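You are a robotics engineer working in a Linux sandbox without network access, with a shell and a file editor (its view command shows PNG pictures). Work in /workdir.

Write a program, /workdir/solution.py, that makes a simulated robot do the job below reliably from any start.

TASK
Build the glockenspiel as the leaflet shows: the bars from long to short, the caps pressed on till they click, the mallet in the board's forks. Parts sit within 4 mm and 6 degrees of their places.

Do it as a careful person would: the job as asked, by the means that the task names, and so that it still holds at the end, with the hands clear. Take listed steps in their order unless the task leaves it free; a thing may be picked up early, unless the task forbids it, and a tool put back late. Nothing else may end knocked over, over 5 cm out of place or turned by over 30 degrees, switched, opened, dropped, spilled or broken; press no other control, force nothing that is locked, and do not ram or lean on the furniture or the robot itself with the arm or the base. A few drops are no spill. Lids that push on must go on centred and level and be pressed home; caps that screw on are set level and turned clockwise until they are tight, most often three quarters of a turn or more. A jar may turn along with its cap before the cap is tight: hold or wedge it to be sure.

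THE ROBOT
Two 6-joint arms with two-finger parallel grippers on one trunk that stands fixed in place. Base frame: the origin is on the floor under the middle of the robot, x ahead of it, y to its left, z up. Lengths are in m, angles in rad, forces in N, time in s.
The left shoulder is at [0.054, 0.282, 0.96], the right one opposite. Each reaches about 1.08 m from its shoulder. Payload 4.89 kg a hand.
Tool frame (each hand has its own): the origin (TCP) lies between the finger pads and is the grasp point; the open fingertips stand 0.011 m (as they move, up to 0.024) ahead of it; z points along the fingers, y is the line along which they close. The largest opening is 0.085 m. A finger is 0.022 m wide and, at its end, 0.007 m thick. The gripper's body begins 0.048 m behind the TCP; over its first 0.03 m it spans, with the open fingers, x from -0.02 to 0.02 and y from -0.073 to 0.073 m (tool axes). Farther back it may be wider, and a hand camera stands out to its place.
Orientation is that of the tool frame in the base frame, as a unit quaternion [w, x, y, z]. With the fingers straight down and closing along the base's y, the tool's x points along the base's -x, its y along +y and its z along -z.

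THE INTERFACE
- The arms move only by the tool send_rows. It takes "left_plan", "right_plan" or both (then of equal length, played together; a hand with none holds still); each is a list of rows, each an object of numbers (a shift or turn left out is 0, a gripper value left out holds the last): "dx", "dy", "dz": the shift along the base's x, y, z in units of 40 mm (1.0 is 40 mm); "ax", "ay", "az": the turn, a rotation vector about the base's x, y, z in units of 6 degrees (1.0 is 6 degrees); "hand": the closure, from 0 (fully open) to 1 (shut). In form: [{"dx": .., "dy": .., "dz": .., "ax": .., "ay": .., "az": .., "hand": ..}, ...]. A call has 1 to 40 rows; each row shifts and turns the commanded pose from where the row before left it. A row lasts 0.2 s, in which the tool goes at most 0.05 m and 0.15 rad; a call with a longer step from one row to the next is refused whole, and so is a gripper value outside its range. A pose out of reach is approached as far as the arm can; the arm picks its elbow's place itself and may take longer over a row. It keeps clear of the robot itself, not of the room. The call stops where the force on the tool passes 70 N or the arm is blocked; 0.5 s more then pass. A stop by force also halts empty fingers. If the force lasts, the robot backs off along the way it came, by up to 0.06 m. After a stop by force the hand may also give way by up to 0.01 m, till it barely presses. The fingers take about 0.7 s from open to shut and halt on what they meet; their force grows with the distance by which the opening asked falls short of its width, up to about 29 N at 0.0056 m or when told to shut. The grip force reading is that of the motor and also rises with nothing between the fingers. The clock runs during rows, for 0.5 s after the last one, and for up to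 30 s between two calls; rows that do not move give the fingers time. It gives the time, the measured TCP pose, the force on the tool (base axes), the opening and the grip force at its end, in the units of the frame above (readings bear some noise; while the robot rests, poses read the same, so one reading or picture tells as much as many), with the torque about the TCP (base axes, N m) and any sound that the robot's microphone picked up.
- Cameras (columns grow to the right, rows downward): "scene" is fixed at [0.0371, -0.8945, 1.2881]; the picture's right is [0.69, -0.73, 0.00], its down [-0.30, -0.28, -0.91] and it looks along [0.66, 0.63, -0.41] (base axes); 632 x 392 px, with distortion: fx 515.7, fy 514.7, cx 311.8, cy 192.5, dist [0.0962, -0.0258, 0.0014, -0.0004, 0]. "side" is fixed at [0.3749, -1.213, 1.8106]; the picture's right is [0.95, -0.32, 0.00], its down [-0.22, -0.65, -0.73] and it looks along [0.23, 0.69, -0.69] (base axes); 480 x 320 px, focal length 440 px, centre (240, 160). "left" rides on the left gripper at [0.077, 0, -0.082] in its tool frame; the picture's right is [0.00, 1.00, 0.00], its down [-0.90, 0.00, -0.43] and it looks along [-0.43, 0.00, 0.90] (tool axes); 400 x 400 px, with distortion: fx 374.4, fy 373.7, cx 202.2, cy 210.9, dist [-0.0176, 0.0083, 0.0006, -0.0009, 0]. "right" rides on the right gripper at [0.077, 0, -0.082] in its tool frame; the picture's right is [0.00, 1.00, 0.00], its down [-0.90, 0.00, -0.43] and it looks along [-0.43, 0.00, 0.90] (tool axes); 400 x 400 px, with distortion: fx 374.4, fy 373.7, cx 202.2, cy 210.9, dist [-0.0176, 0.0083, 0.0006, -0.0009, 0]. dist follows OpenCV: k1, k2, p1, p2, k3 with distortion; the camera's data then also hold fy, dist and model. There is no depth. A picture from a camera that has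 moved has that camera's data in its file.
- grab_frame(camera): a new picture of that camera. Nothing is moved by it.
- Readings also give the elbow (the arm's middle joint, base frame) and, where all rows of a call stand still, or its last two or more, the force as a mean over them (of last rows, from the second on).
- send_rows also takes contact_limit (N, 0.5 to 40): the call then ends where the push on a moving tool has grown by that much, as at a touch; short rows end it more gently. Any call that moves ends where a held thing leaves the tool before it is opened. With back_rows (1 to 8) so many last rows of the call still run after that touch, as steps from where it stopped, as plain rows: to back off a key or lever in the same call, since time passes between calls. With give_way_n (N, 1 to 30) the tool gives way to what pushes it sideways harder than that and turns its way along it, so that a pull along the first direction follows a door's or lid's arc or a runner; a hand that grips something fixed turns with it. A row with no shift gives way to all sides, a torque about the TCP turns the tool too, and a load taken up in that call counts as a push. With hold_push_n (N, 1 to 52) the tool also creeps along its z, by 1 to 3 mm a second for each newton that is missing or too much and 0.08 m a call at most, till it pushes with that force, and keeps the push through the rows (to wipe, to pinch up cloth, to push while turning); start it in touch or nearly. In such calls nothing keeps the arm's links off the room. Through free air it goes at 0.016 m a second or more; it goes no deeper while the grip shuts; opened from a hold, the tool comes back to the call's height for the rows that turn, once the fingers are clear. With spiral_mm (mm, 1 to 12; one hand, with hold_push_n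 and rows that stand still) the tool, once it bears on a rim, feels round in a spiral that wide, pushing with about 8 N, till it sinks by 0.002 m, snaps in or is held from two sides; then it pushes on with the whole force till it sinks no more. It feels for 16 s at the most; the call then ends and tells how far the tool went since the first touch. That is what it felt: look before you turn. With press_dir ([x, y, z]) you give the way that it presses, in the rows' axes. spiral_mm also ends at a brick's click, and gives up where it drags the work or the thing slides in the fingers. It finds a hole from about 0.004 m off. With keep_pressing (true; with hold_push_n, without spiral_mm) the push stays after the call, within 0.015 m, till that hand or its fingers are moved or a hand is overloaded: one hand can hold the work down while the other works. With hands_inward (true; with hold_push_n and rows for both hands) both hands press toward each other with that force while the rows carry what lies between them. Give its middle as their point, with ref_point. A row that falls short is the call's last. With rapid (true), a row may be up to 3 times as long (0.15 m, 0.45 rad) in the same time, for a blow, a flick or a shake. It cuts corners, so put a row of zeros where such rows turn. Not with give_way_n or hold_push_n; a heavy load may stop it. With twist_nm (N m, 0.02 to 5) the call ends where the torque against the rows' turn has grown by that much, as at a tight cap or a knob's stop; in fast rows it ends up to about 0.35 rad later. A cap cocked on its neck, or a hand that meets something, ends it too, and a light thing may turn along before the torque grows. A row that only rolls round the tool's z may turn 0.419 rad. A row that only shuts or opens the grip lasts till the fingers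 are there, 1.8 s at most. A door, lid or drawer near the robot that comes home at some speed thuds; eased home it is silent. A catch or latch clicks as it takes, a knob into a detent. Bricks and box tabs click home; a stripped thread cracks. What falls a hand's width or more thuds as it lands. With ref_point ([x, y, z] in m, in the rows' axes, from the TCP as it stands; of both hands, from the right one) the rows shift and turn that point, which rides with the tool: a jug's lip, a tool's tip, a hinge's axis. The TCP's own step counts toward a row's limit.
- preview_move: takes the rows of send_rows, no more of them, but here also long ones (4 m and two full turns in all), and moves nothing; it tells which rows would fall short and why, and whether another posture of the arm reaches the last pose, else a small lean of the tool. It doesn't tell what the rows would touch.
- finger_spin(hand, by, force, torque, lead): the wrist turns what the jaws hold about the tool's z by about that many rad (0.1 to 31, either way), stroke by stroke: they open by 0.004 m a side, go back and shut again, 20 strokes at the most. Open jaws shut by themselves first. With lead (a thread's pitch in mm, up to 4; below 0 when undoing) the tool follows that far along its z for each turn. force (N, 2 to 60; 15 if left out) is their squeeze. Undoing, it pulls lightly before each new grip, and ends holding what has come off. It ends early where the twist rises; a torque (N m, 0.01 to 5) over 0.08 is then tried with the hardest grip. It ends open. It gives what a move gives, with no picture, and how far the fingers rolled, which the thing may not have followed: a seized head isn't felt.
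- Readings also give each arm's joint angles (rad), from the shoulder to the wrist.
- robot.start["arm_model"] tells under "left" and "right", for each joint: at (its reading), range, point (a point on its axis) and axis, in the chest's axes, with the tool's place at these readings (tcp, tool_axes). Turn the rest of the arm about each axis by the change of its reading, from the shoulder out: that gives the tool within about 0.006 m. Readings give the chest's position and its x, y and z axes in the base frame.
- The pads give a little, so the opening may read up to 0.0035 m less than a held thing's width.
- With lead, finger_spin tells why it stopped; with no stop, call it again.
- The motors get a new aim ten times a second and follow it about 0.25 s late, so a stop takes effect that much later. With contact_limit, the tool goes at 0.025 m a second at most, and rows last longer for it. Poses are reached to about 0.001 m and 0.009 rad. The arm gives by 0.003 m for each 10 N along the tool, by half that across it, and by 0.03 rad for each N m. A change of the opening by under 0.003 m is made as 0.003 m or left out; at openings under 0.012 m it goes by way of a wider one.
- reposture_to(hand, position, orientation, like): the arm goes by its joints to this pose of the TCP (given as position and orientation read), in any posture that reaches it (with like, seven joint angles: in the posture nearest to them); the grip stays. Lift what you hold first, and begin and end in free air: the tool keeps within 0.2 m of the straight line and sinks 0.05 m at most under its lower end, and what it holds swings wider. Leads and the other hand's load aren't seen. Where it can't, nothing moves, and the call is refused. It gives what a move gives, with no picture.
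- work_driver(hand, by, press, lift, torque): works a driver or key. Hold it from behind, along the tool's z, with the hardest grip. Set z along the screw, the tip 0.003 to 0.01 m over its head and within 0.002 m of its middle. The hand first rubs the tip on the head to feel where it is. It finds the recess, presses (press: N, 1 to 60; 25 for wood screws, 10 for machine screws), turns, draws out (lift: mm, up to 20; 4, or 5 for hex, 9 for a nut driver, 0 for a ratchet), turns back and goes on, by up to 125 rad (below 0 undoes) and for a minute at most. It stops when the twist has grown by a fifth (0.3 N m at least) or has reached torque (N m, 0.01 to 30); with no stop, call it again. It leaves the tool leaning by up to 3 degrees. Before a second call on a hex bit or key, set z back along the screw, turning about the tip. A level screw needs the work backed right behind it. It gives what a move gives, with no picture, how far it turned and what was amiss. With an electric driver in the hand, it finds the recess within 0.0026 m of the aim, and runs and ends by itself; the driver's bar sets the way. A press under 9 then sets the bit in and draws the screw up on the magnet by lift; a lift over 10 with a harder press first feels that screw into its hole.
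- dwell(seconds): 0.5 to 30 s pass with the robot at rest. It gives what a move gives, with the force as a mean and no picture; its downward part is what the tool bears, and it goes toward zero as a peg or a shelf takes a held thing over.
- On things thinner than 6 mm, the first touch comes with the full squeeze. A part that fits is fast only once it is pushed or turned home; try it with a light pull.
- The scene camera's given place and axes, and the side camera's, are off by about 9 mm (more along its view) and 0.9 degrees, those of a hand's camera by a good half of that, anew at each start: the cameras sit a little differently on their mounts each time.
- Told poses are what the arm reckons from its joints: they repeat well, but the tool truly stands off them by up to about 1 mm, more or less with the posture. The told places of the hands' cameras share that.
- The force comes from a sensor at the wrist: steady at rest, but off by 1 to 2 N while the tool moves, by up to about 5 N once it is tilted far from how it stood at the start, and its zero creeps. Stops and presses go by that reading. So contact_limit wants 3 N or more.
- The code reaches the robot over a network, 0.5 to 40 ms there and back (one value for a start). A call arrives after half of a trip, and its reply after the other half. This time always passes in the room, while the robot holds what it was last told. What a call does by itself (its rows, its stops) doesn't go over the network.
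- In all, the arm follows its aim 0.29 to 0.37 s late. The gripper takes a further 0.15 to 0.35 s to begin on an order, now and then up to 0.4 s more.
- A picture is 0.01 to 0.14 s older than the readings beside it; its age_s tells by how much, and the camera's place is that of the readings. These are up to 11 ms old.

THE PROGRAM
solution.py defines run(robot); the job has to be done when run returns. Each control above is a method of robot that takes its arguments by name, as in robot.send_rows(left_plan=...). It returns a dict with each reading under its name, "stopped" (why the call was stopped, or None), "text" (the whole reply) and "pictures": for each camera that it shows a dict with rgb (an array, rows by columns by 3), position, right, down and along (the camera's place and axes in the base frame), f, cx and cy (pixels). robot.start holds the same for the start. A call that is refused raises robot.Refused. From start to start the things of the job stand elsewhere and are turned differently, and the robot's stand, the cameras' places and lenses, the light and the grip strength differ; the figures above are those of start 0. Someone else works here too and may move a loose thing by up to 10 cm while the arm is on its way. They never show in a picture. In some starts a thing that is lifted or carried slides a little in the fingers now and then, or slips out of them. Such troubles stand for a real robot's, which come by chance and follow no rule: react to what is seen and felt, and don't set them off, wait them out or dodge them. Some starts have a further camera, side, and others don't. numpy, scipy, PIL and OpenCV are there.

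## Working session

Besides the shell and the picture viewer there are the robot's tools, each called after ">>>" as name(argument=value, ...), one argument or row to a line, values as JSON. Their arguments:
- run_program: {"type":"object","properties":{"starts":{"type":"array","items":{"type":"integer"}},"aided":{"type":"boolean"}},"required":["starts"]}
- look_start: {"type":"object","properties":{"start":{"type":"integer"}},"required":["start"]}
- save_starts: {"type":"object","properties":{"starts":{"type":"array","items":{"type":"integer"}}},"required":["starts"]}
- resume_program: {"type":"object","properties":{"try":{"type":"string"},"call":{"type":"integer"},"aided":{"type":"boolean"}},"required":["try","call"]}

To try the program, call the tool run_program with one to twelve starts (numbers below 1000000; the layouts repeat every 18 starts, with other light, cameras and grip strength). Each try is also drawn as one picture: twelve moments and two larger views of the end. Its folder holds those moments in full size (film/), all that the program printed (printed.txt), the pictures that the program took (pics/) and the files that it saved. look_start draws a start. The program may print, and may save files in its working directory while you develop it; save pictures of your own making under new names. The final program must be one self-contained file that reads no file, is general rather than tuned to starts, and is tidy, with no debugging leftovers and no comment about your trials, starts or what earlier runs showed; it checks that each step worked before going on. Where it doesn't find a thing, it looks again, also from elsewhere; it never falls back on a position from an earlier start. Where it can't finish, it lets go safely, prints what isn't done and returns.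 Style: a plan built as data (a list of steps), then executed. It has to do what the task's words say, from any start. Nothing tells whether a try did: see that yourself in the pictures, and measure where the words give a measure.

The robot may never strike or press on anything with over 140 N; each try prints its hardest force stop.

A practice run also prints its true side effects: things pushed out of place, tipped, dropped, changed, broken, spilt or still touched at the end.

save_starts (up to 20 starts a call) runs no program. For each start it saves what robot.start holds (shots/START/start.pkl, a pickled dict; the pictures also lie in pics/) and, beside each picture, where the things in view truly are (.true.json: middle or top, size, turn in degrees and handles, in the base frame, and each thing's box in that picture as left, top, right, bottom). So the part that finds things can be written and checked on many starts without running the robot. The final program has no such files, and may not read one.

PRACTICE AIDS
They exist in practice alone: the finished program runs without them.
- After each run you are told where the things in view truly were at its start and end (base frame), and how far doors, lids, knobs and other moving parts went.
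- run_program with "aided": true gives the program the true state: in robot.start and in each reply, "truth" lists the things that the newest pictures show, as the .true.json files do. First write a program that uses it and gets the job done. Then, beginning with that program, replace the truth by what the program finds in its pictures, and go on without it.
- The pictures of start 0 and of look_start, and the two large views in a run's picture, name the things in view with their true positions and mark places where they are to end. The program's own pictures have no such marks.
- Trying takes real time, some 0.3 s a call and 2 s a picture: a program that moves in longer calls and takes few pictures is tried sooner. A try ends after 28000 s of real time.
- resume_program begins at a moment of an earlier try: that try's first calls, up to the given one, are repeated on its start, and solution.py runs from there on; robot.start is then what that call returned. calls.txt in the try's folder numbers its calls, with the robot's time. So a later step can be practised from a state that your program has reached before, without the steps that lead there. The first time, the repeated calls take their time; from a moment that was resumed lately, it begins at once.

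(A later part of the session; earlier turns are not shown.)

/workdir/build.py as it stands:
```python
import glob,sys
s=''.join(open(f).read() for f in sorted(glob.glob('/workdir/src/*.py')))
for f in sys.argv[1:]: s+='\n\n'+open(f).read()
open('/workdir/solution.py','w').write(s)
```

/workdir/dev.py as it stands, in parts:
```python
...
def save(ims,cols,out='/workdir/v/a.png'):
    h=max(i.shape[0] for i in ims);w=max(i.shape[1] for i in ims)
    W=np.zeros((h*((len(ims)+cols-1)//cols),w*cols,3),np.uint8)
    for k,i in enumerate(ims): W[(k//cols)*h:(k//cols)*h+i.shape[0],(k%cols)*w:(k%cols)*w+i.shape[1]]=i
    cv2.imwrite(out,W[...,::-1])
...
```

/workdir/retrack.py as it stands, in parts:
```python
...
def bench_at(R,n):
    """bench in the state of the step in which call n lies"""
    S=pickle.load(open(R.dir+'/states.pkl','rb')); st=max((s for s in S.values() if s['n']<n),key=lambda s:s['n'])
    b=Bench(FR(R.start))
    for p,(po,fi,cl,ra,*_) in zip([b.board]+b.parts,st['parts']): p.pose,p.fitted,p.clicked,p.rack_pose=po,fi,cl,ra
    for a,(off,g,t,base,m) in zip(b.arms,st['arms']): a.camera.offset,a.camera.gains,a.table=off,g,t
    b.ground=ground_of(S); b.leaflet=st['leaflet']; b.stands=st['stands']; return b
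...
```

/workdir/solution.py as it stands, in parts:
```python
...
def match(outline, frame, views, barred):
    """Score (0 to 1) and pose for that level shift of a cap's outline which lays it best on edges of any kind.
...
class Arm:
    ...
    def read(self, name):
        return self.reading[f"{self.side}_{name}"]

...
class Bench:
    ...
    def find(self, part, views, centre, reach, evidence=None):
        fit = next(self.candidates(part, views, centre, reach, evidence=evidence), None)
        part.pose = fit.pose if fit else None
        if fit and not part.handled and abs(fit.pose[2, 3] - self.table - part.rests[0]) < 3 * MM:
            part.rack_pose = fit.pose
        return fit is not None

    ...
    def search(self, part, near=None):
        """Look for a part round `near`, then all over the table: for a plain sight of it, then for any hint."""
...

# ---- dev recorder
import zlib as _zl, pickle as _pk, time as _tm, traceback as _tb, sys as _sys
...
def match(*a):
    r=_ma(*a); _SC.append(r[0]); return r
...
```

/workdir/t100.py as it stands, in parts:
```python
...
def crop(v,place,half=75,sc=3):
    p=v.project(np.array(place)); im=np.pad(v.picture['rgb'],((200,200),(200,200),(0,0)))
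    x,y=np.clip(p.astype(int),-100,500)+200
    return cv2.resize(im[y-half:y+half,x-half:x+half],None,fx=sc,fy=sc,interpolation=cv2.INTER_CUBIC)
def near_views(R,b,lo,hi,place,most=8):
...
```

```bash
cd /workdir && cat src/b_parts.py src/e_arms.py
```

```text
# ---------------------------------------------------------------- the kit
# The board's frame has x from the long bars to the short ones and y from the forks to the back.
# Every other part has x along its length. Origins lie in the undersides; the mallet's is on its axis.

BAR_COLOURS = ("red", "orange", "yellow", "green", "teal", "blue", "purple", "pink")
BOARD_TOP, FELT_TOP, BAR_TOP, CAP_TOP = 9.5, 21.5, 5.0, 13.0
BARS_TOP = BOARD_TOP + FELT_TOP + BAR_TOP
BAR_PITCH, BAR_MIDDLE = 32.0, 17.8
RAIL_SPREAD, RAIL_SLANT = 37.5, 3.32 * DEG
PEG_X, FORK_X, FORK_Y = 136.0, 55.0, -95.0
PIN_TOPS = {"red": 38.0, "green": 32.0}
BAR_XS = (np.arange(8) - 3.5) * BAR_PITCH
PIN_XS = BAR_XS / np.cos(RAIL_SLANT)
HALF_TURNS = (0.0, np.pi)
BALL, STICK_RADIUS = np.array([91 * MM, 0, 0]), 3.5 * MM
CAP_MIDDLE = CAP_TOP / 2 * MM * UP
CAPS_APART = 11 * MM  # two sightings nearer than this are of one cap
ON_ITS_SIDE = pose((0, FELT_TOP * MM, 8 * MM), (np.pi / 2, 0, 0))  # a fallen rail, its felt at the origin, facing -y
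PROPPED = pose((0, -8 * MM, 0), (-30 * DEG, 0, 0)) @ pose((0, 8 * MM, 0))  # the same, its pins resting on something


def mm(*values):
    return np.array(values, float) * MM


@dataclass
class Patch:
    """A coloured face by which a part is told from above, and the part's poses relative to it."""
    colour: str
    length: float
    width: float
    height: float
    lies: tuple = (pose(),)
    least: float = 0.25


@dataclass
class Hold:
    """How a part is taken: its width between the pads, the heights that they cover, and the choices left.

    Both pads have to get down to `shallowest` at least.
    """
    width: float
    low: float
    high: float
    shallowest: float
    offsets: tuple = (0.0,)
    turns: tuple = HALF_TURNS


@dataclass(eq=False)
class Part:
    """A part of the kit.

    `seat` is its place on the board, `rests` are heights over the table at which it may lie, and
    `rack` is the boxes of what it lies on at the first of them. `side_outline` shows when it has fallen over.
    """
    kind: str
    name: str
    outline: list
    boxes: list
    patches: list
    hold: Hold = None
    seat: np.ndarray = None
    rests: tuple = (0.0,)
    rack: tuple = ()
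    side_outline: list = None
    pose: np.ndarray = None
    rack_pose: np.ndarray = None
    handled: bool = False
    face_down: bool = False
    flips: int = 0
    fitted: bool = False

    @property
    def middle(self):
        return apply(self.pose, self.boxes[0].mean(1))

    def fallen(self, frame):
        return self.side_outline is not None and tilt_of(frame) > 45 * DEG

    def room(self, frame=None):
        return [(self.pose if frame is None else frame, box) for box in self.boxes]


def spread_at(x):
    """How far the rails are from the line of the bars' middles at this place along the board (mm)."""
    return RAIL_SPREAD - x * np.tan(RAIL_SLANT)


def make_board():
    pegs = [(x, BAR_MIDDLE + side * spread_at(x)) for x in (-PEG_X, PEG_X) for side in (-1, 1)]
    boxes = [mm((-155, 155), (-112.5, 112.5), (0, BOARD_TOP))]
    boxes += [mm((x - 5, x + 5), (FORK_Y - 9, FORK_Y + 9), (0, 31)) for x in (-FORK_X, FORK_X)]
    boxes += [mm((x - 4, x + 4), (y - 4, y + 4), (0, 25.5)) for x, y in pegs]
    return Part("board", "board", [Slab(*mm(310, 225, 0, BOARD_TOP), "warm", bevel=2.3 * MM)], boxes,
                [Patch("wood", *mm(310, 225, BOARD_TOP))])


def make_rail(colour, side):
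    """The rail with this felt, at the back (side 1) or the front (side -1)."""
    top = PIN_TOPS[colour]
    outline = [Slab(*mm(254.4, 15.05, 19.8, FELT_TOP), colour)]
    outline += [Hole(mm(x, 0, 20), 4.75 * MM) for x in (-136.2, 136.2)]
    outline += [Pin(mm(x, 0, top), FELT_TOP * MM, colour) for x in PIN_XS]
    boxes = [mm((-147, 147), (-8, 8), (0, FELT_TOP))] + [mm((x - 2, x + 2), (-2, 2), (0, top)) for x in PIN_XS]
    pins = [Rod(mm(x, 0, FELT_TOP + 1), mm(x, 0, top - 3), 2 * MM, "any") for x in PIN_XS]
    fallen = [turned(pose(), turn) @ ON_ITS_SIDE for turn in HALF_TURNS]
    patches = [Patch(colour, *mm(254, 16, FELT_TOP)), Patch("thin " + colour, *mm(254, 9, 15), fallen, 0.04)]
    return Part("rail", f"{colour} rail", outline, boxes, patches, Hold(*mm(16, 7, 20, 15), mm(0, -30, -60)),
                level(mm(0, BAR_MIDDLE + side * RAIL_SPREAD, BOARD_TOP), -side * RAIL_SLANT), mm(0, BOARD_TOP),
                side_outline=[Flank("thin " + colour), Piece(pins, [(pose(), boxes[0])])])


def make_bar(index):
    colour, length, x = BAR_COLOURS[index], 159.4 - 6.72 * index, BAR_XS[index]
    outline = [Slab(*mm(length, 25, 0, BAR_TOP), colour, blur=0.016)]
    outline += [Hole(mm(end * spread_at(x), 0, BAR_TOP), 3 * MM) for end in (-1, 1)]
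    box = mm((-length / 2, length / 2), (-12.5, 12.5), (0, BAR_TOP))
    cues = [colour, "wood"] if colour == "orange" else [colour]  # overexposed, orange looks like wood
    return Part("bar", f"{colour} bar", outline, [box], [Patch(cue, *mm(length, 25, BAR_TOP)) for cue in cues],
                Hold(*mm(25, -1.5, BAR_TOP, 3.5), mm(0, -0.37 * length)),
                level(mm(x, BAR_MIDDLE, BOARD_TOP + FELT_TOP), np.pi / 2), mm(12, 0, BOARD_TOP + FELT_TOP, 42),
                [mm((x - 5, x + 5), (-28, 28), (-12, 0)) for x in (-20, 20)], [Block(box, colour)])


def make_cap(index):
    x = BAR_XS[index]
    return Part("cap", f"{BAR_COLOURS[index]} bar's cap", [Drum(*mm(6.5, CAP_TOP, 1.7))],
                [mm((-6.5, 6.5), (-6.5, 6.5), (0, CAP_TOP))], [Patch("black", *mm(13, 13, CAP_TOP / 2))],
                Hold(*mm(13, 3, CAP_TOP, 9), turns=np.arange(24) * 15 * DEG),
                level(mm(x, BAR_MIDDLE + spread_at(x), BARS_TOP)), mm(0, BOARD_TOP, BARS_TOP))


def tipped(cap_pose, angle):
    """A cap's pose, turned about the y axis through its middle."""
    return cap_pose @ pose(CAP_MIDDLE, (0, angle, 0)) @ pose(-CAP_MIDDLE)


def make_mallet():
    outline = [Ball(BALL, 11 * MM, "red")]
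    boxes = [mm((-102, 80), (-3.5, 3.5), (-3.5, 3.5)), mm((80, 102), (-11, 11), (-11, 11))]
    rack = [mm((-70, 70), (-18, 18), (-22, -16))] + [mm((x - 8, x + 8), (-9, 9), (-22, 8)) for x in (-FORK_X, FORK_X)]
    return Part("mallet", "mallet", outline, boxes, [Patch("red", *mm(22, 22, 0), [pose(-BALL)])],
                Hold(*mm(7, -6, 6, -1), mm(32, 20), (0.0,)), level(mm(0, FORK_Y, 25.7)),
                mm(21.5, 11, BARS_TOP + 11), rack)


# ---------------------------------------------------------------- the hand

FULL_OPENING = 85 * MM
PAD_HALF, PAD_LENGTH = 11 * MM, 38 * MM
BODY_BOXES = [mm((-20, 20), (-73, 73), (-78, -48)), mm((-55, 60), (-45, 45), (-170, -68)),
              mm((60, 108), (-18, 18), (-115, -68)), mm((-60, 120), (-70, 70), (-300, -185))]


def tip_reach(opening):
    """How far the fingertips stand ahead of the TCP."""
    return np.interp(opening / MM, (17, 25, 34, 42, 59, 85), (24.0, 23.7, 23.0, 22.0, 19.0, 11.0)) * MM


def finger_boxes(opening):
    """Boxes (x, y and z ranges in the tool frame) round the pads, their carriers and the links."""
    gap, tip = opening / 2 / MM, tip_reach(opening) / MM
    one_side = [((-11, 11), (gap, gap + 7.5), (tip - 38, tip)),
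                ((-8, 8), (gap + 7, gap + 15), (tip - 38, tip - 9)),
                ((-14, 14), (gap, gap + 20), (tip - 55, tip - 36)),
                ((-14, 14), (gap + 15, gap + 45), (tip - 70, tip - 42))]
    return [mm(x, (sign * y[0], sign * y[1]), z) for x, y, z in one_side for sign in (-1, 1)]


@dataclass
class Pads:
    """The edges of the two finger pads, in the tool frame, that the hand's camera sees against the ground."""
    opening: float

    def edges(self, eye):
        tip = tip_reach(self.opening) / MM
        for side in (-1, 1):
            y = side * self.opening / 2 / MM
            yield line(mm(-11, y, tip - 20), mm(-11, y, tip - 4), (-1, 0, 0), "dark")
            yield line(mm(-7, y, tip), mm(7, y, tip), UP, "dark")
            yield line(mm(10.2, y + side, tip - 1.6), mm(10.2, y + side * 6.5, tip - 1.6), UP, "dark")


def hand_room(opening):
    return [(np.eye(4), box) for box in finger_boxes(opening) + BODY_BOXES]


def stance(yaw, lean=0.0, cant=0.0):
    """The tool's turn with the fingers down, leaning ahead along `yaw` and canted sideways; the camera is behind."""
    return level((0, 0, 0), yaw) @ pose(turn=(cant, 0, 0)) @ pose(turn=(0, np.pi - lean, 0))


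# ---------------------------------------------------------------- the arms

ROW_SHIFT, ROW_TURN, CALL_ROWS = 40 * MM, 6 * DEG, 40
FLANGE, WRIST_SIDE, WRIST_AHEAD = 0.242, 0.134, 0.1
LEAST_STRETCH, MOST_STRETCH, MOST_ROLL = 0.18, 0.808, 160 * DEG
USUAL_TABLE = 0.72  # only where the search begins: each arm measures the table's height for itself


class Trouble(Exception):
    """Something went wrong that another try may mend."""


def between(start, end, share):
    """The pose this share of the way from one pose to another."""
    matrix = pose(turn=share * turn_of(end @ inverse(start))) @ start
    matrix[:3, 3] = start[:3, 3] + share * (end - start)[:3, 3]
    return matrix


def rows_between(start, end, pace):
    """Rows that lead straight from one pose to another; at pace 1 they are as long as is still smooth."""
    shift, turn = (end - start)[:3, 3] / ROW_SHIFT, turn_of(end @ inverse(start)) / ROW_TURN
    count = int(max(np.linalg.norm(shift), np.linalg.norm(turn) / 1.25) / pace) + 1
    return [dict(zip(("dx", "dy", "dz", "ax", "ay", "az"), (np.r_[shift, turn] / count).tolist()))] * count


class Arm:
    """One arm with its gripper and camera."""

    def __init__(self, robot, side):
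        self.robot, self.side, self.reading = robot, side, robot.start
        self.sign = 1 if side == "left" else -1
        self.base = np.add(robot.start["chest position"], robot.start["arm_model"][side]["point"][0])
        self.camera, self.table = Camera(), USUAL_TABLE
        self.snapped = self.bumped = False
        self.misses = []  # tool poses at which a part wasn't got
        self.mount = inverse(self.tool) @ told_pose(robot.start["pictures"][side])

    def read(self, name):
        return self.reading[f"{self.side}_{name}"]

    @property
    def tool(self):
        return pose(self.read("position"), Rotation.from_quat(np.roll(self.read("orientation"), -1)).as_rotvec())

    @property
    def opening(self):
        return self.read("width")

    @property
    def burden(self):
        return -self.read("contact_force")[2]

    def posture(self, tool):
        """How far the arm is stretched, and its wrist rolled, with the tool at this pose."""
        wrist = tool[:3, 3] - FLANGE * tool[:3, 2] - self.base
        swing = np.arctan2(wrist[1], wrist[0]) + self.sign * np.arcsin(min(1, WRIST_SIDE / np.hypot(*wrist[:2])))
        link = unit(np.cross(tool[:3, 2], heading(swing + np.pi / 2)))
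        forearm_end = wrist - WRIST_AHEAD * link
        stretch = np.hypot(forearm_end @ heading(swing), forearm_end[2])
        return stretch, np.arctan2(link @ tool[:3, 1], -link @ tool[:3, 0])

    def reaches(self, tool):
        stretch, roll = self.posture(tool)
        return LEAST_STRETCH < stretch < MOST_STRETCH and abs(roll) < MOST_ROLL

    def bearing(self, place):
        return np.arctan2(*(place - self.base)[1::-1])

    def send(self, rows, **options):
        """Play the rows; tells why they were stopped, if they were."""
        for first in range(0, len(rows), CALL_ROWS):
            plan = {f"{self.side}_plan": rows[first:first + CALL_ROWS]}
            self.reading = self.robot.send_rows(**plan, **options)
            self.snapped |= any(sound in str(self.reading.get("heard")) for sound in ("snap", "click"))
            if self.reading["stopped"]:
                self.bumped |= "passed its limit" in self.reading["stopped"]
                return self.reading["stopped"]
        return None

    def move(self, *poses, pace=1.0, opening=None, **options):
        """Go straight from pose to pose, setting the opening on the way if one is given; after a bump, by feel."""
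        if self.bumped:
            options.setdefault("contact_limit", 15.0)
        rows = [row for leg in zip((self.tool, *poses), poses) for row in rows_between(*leg, pace)]
        if opening is not None:
            rows[0] = {**rows[0], "hand": 1 - opening / FULL_OPENING}
        return self.send(rows, **options)

    def grip(self, opening):
        self.send([{"hand": 1 - opening / FULL_OPENING}])

    def look(self):
        picture = self.robot.grab_frame(camera=self.side)["pictures"][self.side]
        return View(picture, self.camera).behind([(self.tool, box) for box in finger_boxes(self.opening)])

    def settle(self, target, points):
        """Go to the target, and anew from above till these points of the tool's frame are right over their places."""
        self.move(target, pace=0.4)
        for _ in range(5):
            if apart(apply(self.tool, points), apply(target, points)).max() < 0.45 * MM:
                return
            aim = between(self.tool, target, 0.7)
            self.move(raised(aim, 8 * MM) @ pose(turn=np.array([0.7, 0.7, 1.2]) * DEG), aim, pace=0.12)

    def parking(self, swing):
        """A pose close to the arm's base and high up, in this direction or farther out."""
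        swing = self.sign * max(self.sign * swing, 5 * DEG)
        return shifted(stance(swing), self.base + 0.38 * heading(swing) + 0.17 * UP)

    def viewpoint(self, target, distance, yaw, lean, cant=0.0):
        """The tool pose at which the camera has the target in the clear middle of its picture."""
        tool = stance(yaw, lean, cant)
        return shifted(tool, target - apply(tool @ self.mount, (0, -0.08 * distance, distance)))
```

```bash
cd /workdir && sed -n 795,822p runs/049_start171/log.txt | cut -c1-200; cat > t112.py <<'EOF'
from t100 import *
R=Run('049_start171'); b=bench_at(R,412)
place=np.array((.896,-.088,.736))
vs=near_views(R,b,421,700,place,200)
# sort by how far from behind (-y) they look
def behind(v):
    d=v.eye-place; return d[1]/np.linalg.norm(d)
print(len(vs))
pick=[v for v in vs if v.n in (422,424,426,428)]+sorted(vs,key=behind)[:8]
print([(v.n,round(behind(v),2),round(float(np.linalg.norm(v.eye-place)),2)) for v in pick])
save([crop(v,place,50,3) for v in pick],4)
EOF
python3 t112.py
```

```text
STEP fit the green bar's cap after #411
plan green bar's cap (773.6 -452.2 718.7|y0.0 t0.0) right lean 10 cant -0 x -2 open 29 turns 345 195 0.2s
   #412 travel r n1  t631 [932.5 -68.9 808. ] F [0.2, 0.3, -0.4] w0.0   
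   #413 travel r n13  t634 [ 770.9 -452.7  806.5] F [-0.4, 1.3, -0.5] w28.8   
  fit confirm green bar's cap [414] (773.0 -452.7 719.2|y-15.0 t0.0) d (-0.51 -0.61 -0.00|0.00 -0.00 -0.02) sup 1.00 n26
   #415 grab r n1  t635 [ 770.5 -451.2  778. ] F [-0.2, 0.1, 0.4] w28.8   
   #416 grab r n1 {'contact_limit': 5.0} t637 [ 770.7 -451.9  747.3] F [0.4, 0.1, 0.2] w28.8   
   #417 grab r n1  t638 [ 770.7 -451.9  747.3] F [0.3, 0.1, 0.5] w12.9   
   #418 grab r n2  t640 [ 770.7 -452.   759.9] F [0.0, 0.6, -0.1] w12.9   
  fit see_held green bar's cap [419] (772.9 -452.5 731.8|y-14.6 t0.1) d (-0.15 0.27 0.00|-0.05 -0.05 -0.00) sup 1.00 n9
  fit see_held green bar's cap [419] (772.9 -452.5 731.8|y-14.6 t0.1) d (-0.15 0.27 0.00|-0.05 -0.04 -0.00) sup 1.00 n9
   #420 travel r n3  t641 [ 770.3 -451.8  809.4] F [0.0, -0.1, -0.1] w12.9   
   #421 travel r n35  t648 [ 886.7 -102.1  831.4] F [0.0, 0.6, -0.3] w0.0 the held thing left the tool;   
TROUBLE #421 it slipped out of the fingers
  track 15 [422] (876.2 -16.5 719.7|y-175.2 t0.4) d (0.01 -0.10 0.42|-0.32 0.23 -0.24) sup 0.78
  seated green bar's cap [422] (-0.00 0.00 0.00|0.00 0.00 -0.00) sup 0.09 n2
  track 15 [422] (876.1 -16.5 719.4|y-174.9 t0.0) d (0.14 -0.17 0.16|-0.04 0.02 0.02) sup 0.86
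  seated green bar's cap [422] (-0.88 -0.55 0.65|0.03 -0.04 0.00) sup 0.28 n6
   #423 travel r n9  t651 [ 871.8 -119.8  929.2] F [-0.2, 0.3, -0.2] w85.2   
   #425 travel r n7  t653 [ 795.  -114.3  899.8] F [0.1, 0.9, 0.0] w85.2   
   #427 travel r n9  t655 [848.7 -47.2 928.8] F [-0.3, -0.4, -0.1] w85.2   
  track 15 [422, 424, 426, 428] (876.5 -16.5 719.4|y-175.2 t0.3) d (-0.39 0.02 0.17|-0.24 0.15 -0.25) sup 0.80
  seated green bar's cap [422, 424, 426, 428] (-0.00 0.00 0.00|0.00 -0.00 -0.00) sup 0.11 n10
  track 15 [422, 424, 426, 428] (876.4 -16.4 719.3|y-175.0 t0.1) d (-0.37 -0.06 0.01|0.06 0.08 -0.03) sup 0.92
  seated green bar's cap [422, 424, 426, 428] (-1.57 0.51 0.86|-0.16 -0.03 -0.00) sup 0.30 n27
   #429 travel r n7  t659 [750.2 -43.2 999.8] F [-0.3, -0.4, -0.4] w85.2   
   #431 travel r n5  t660 [ 838.2  -77.1 1030.1] F [-0.1, 0.2, -0.7] w85.2   
   #433 travel r n7  t663 [ 874.1 -257.4 1024.1] F [0.4, 0.7, -0.7] w85.2   
43
[(422, np.float64(-0.19), 0.2), (426, np.float64(-0.23), 0.3), (424, np.float64(-0.38), 0.3), (428, np.float64(0.28), 0.31), (510, np.float64(-0.48), 0.22), (498, np.float64(-0.47), 0.35), (434, np.float64(-0.43), 0.43), (424, np.float64(-0.38), 0.3), (508, np.float64(-0.34), 0.42), (478, np.float64(-0.34), 0.42), (440, np.float64(-0.24), 0.47), (426, np.float64(-0.23), 0.3)]
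```

View /workdir/v/a.png

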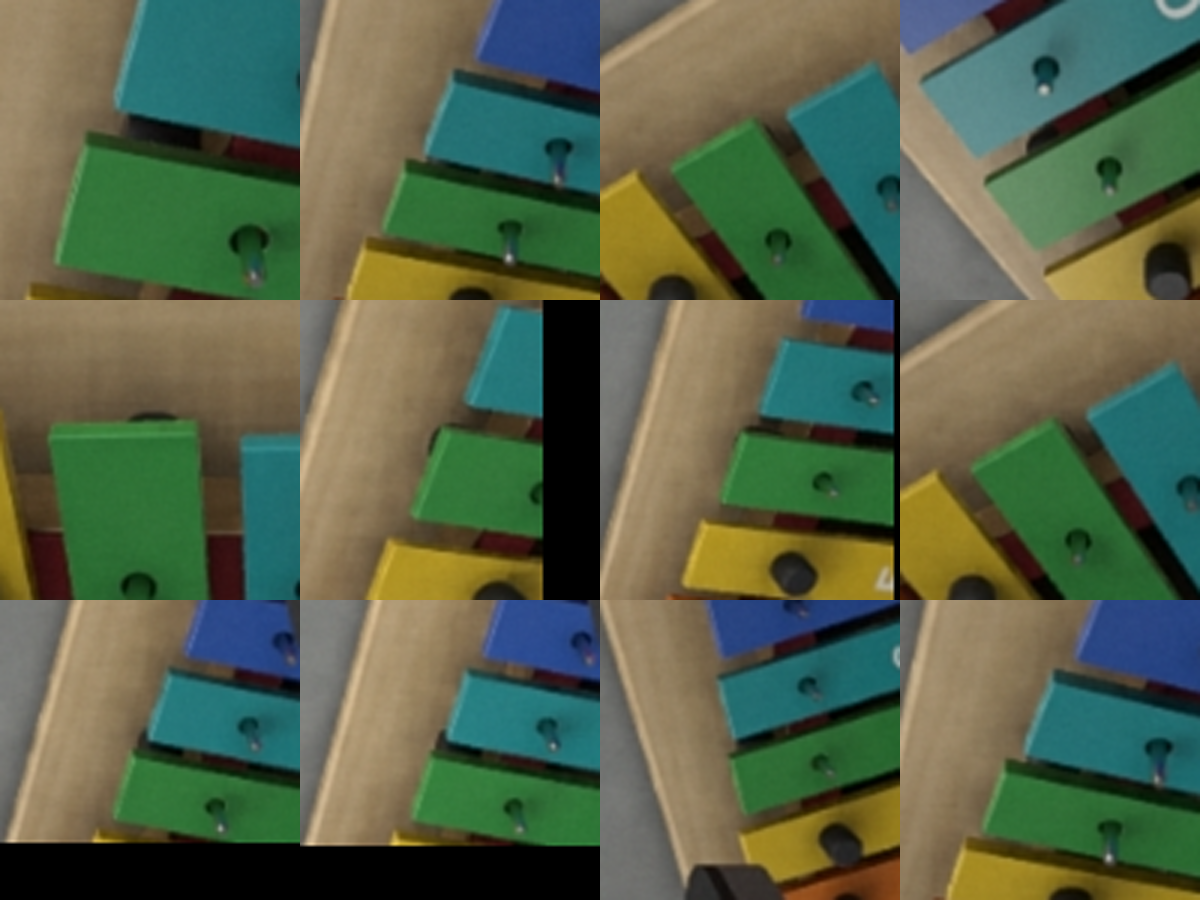

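```bash
cd /workdir && cat > t113.py <<'EOF'
import glob,re,numpy as np
rows=[]
for d in sorted(glob.glob('runs/0[2-4]*_start*')):
    try: L=open(d+'/log.txt').read().split('\n')
    except: continue
    src=open(d+'/solution.py').read()
    probe='drop' in src[src.find('dev recorder'):].replace("'drop'",'')
    step='';board=None;pick=None
    for i,l in enumerate(L):
        if l.startswith('STEP'): step=l
        m=re.match(r'  track \d+ \[.*?\] \((\S+) (\S+) (\S+)\|y(\S+) ',l)
        if m: board=[float(x) for x in m.groups()]
        if 'left the tool' in l and 'cap' in step and board:
            p=np.array([float(x) for x in re.search(r't\d+ \[(.*?)\]',l).group(1).split()])
            a=np.radians(board[3]); Rm=np.array([[np.cos(a),np.sin(a)],[-np.sin(a),np.cos(a)]])
            q=Rm@(p[:2]-board[:2])
            nxt=None
            for k in L[i:]:
                m=re.match(r"(turning|plan) .*cap \((\S+) (\S+) (\S+)\|y(\S+) t(\S+)\)",k)
                if k.startswith('STEP'): break
                if m and m.group(1)=='turning': nxt=[float(x) for x in m.groups()[1:]]; break
            lost='nowhere' in open(d+'/printed.txt').read()
            e=Rm@(np.array(nxt[:2])-board[:2]) if nxt else None
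            print(d[5:],'P' if probe else ' ',l.split()[1],step.split()[3],'left',np.round(q),'z%.0f'%(p[2]-board[2]),'end',None if e is None else (np.round(e),round(nxt[2]-board[2]),nxt[4]),'LOST' if lost else '')
EOF
python3 t113.py
```

```text
020_start6   travel cap left [104.  94.] z97 end None LOSTTraceback (most recent call last):
  File "/workdir/t113.py", line 14, in <module>
    p=np.array([float(x) for x in re.search(r't\d+ \[(.*?)\]',l).group(1).split()])
                                  ^^^^^^^^^^^^^^^^^^^^^^^^^^^^^^^^^^^^
AttributeError: 'NoneType' object has no attribute 'group'
```

```bash
cd /workdir && sed -i "s/if 'left the tool' in l and 'cap' in step and board:/if 'left the tool' in l and l.startswith('   #') and 'cap' in step and board:/" t113.py && python3 t113.py | sed 's/array//g'; grep -c "cap" runs/039_start148/printed.txt; ls -d runs/*start148
```

```text
020_start6   travel cap left [104.  94.] z97 end None LOST
022_start8 P travel cap left [ 91. -35.] z102 end None 
022_start8 P travel cap left [ 272. -118.] z91 end None 
023_start8 P travel cap left [163.  81.] z110 end None 
024_start10 P travel cap left [224. -19.] z101 end None 
024_start16 P travel cap left [245. 207.] z90 end None 
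024_start25 P travel cap left [118. 144.] z92 end None 
026_start104 P travel cap left [-183.  109.] z100 end None 
032_start112   travel cap left [-223.  165.] z60 end None 
032_start113   travel cap left [190. 167.] z91 end None 
032_start113   _align cap left [449.  35.] z90 end None 
035_start118   travel orange left [  60. -111.] z96 end (([ 121., -171.]), 6, 90.0) 
035_start119   travel green left [271.  42.] z99 end (([271., 169.]), 7, 90.0) 
035_start125   travel pink left [246. -91.] z104 end (([ 283., -124.]), 7, 90.0) 
038_start137   travel pink left [ 300. -159.] z96 end (([ 345., -187.]), 6, 90.0) 
039_start147   travel pink left [221.  26.] z107 end (([164., 144.]), 7, 90.0) 
039_start148   travel teal left [-128.   45.] z104 end (([-150.,   -8.]), 23, 180.0) LOST
039_start148   travel purple left [-323.  105.] z95 end (([-401.,  -87.]), 7, 90.0) LOST
039_start148   travel pink left [-256.  -54.] z98 end (([83., 43.]), 43, 90.0) LOST
039_start148   travel pink left [  -9. -295.] z96 end None LOST
039_start150   travel teal left [260.  11.] z97 end (([214., 102.]), 13, 180.0) 
039_start155   travel orange left [ 35. -65.] z102 end (([ 80., -94.]), 17, 90.0) 
042_start162   travel red left [ 64. -83.] z99 end (([ 92., -49.]), 16, 90.0) 
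042_start162   travel red left [221. 112.] z93 end None 
042_start167   travel purple left [ 297. -102.] z96 end (([367., -14.]), 6, 90.0) 
043_start205   travel blue left [114. 438.] z90 end (([243., 519.]), 7, 90.0) 
044_start203   travel purple left [145. 276.] z106 end (([147., 308.]), 5, 90.0) 
044_start203   travel purple left [174. 242.] z101 end (([149., 324.]), 6, 90.0) 
044_start203   set_down purple left [323. 158.] z23 end None 
044_start208   _align pink left [359. -84.] z89 end (([415., -27.]), 6, 90.0) 
045_start225   travel purple left [ 85. 109.] z109 end (([ 22., 147.]), 13, 180.0) 
046_start209   travel green left [313.  83.] z91 end None 
049_start171   travel green left [-3. 86.] z112 end None LOST
049_start171   travel blue left [115. 250.] z102 end (([ 59., 275.]), 13, 180.0) LOST
049_start173   travel purple left [ 320. -192.] z94 end None 
049_start173   travel pink left [233. -68.] z104 end (([231.,   2.]), 6, 90.0) 
049_start173   travel pink left [248. 143.] z89 end (([315., 154.]), 7, 90.0) 
049_start174   settle orange left [-81.  61.] z86 end None 
049_start178   travel teal left [239. -48.] z96 end (([273.,  18.]), 7, 90.0) 
16
runs/039_start148
runs/040_start148
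runs/041_start148
runs/042_start148
```

```bash
cd /workdir && python3 build.py && wc -l solution.py && tail -3 solution.py && head -30 solution.py
```

```text
2282 solution.py
    if plan:
        print("Not done:", "; ".join(step.words for step in plan))
    carry_out(Step("clear the hands", bench.park_all), builder)
"""Build the glockenspiel: rails on the board, bars on the rails, caps on the pins, mallet in the forks.

Parts are found in the hand cameras' pictures by colour and then measured by fitting their known
outlines to the edges seen. Poses are 4 x 4 matrices in the base frame; lengths are in metres.
"""
from copy import copy
from dataclasses import dataclass, field
from functools import cached_property
from itertools import product

import cv2
import numpy as np
from scipy.spatial import ConvexHull
from scipy.spatial.transform import Rotation

MM = 0.001
DEG = np.pi / 180
UP = np.array([0.0, 0.0, 1.0])


# ---------------------------------------------------------------- poses

def pose(place=(0, 0, 0), turn=(0, 0, 0)):
    """The pose with this position and rotation vector."""
    matrix = np.eye(4)
    matrix[:3, :3] = Rotation.from_rotvec(turn).as_matrix()
    matrix[:3, 3] = place
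    return matrix
```

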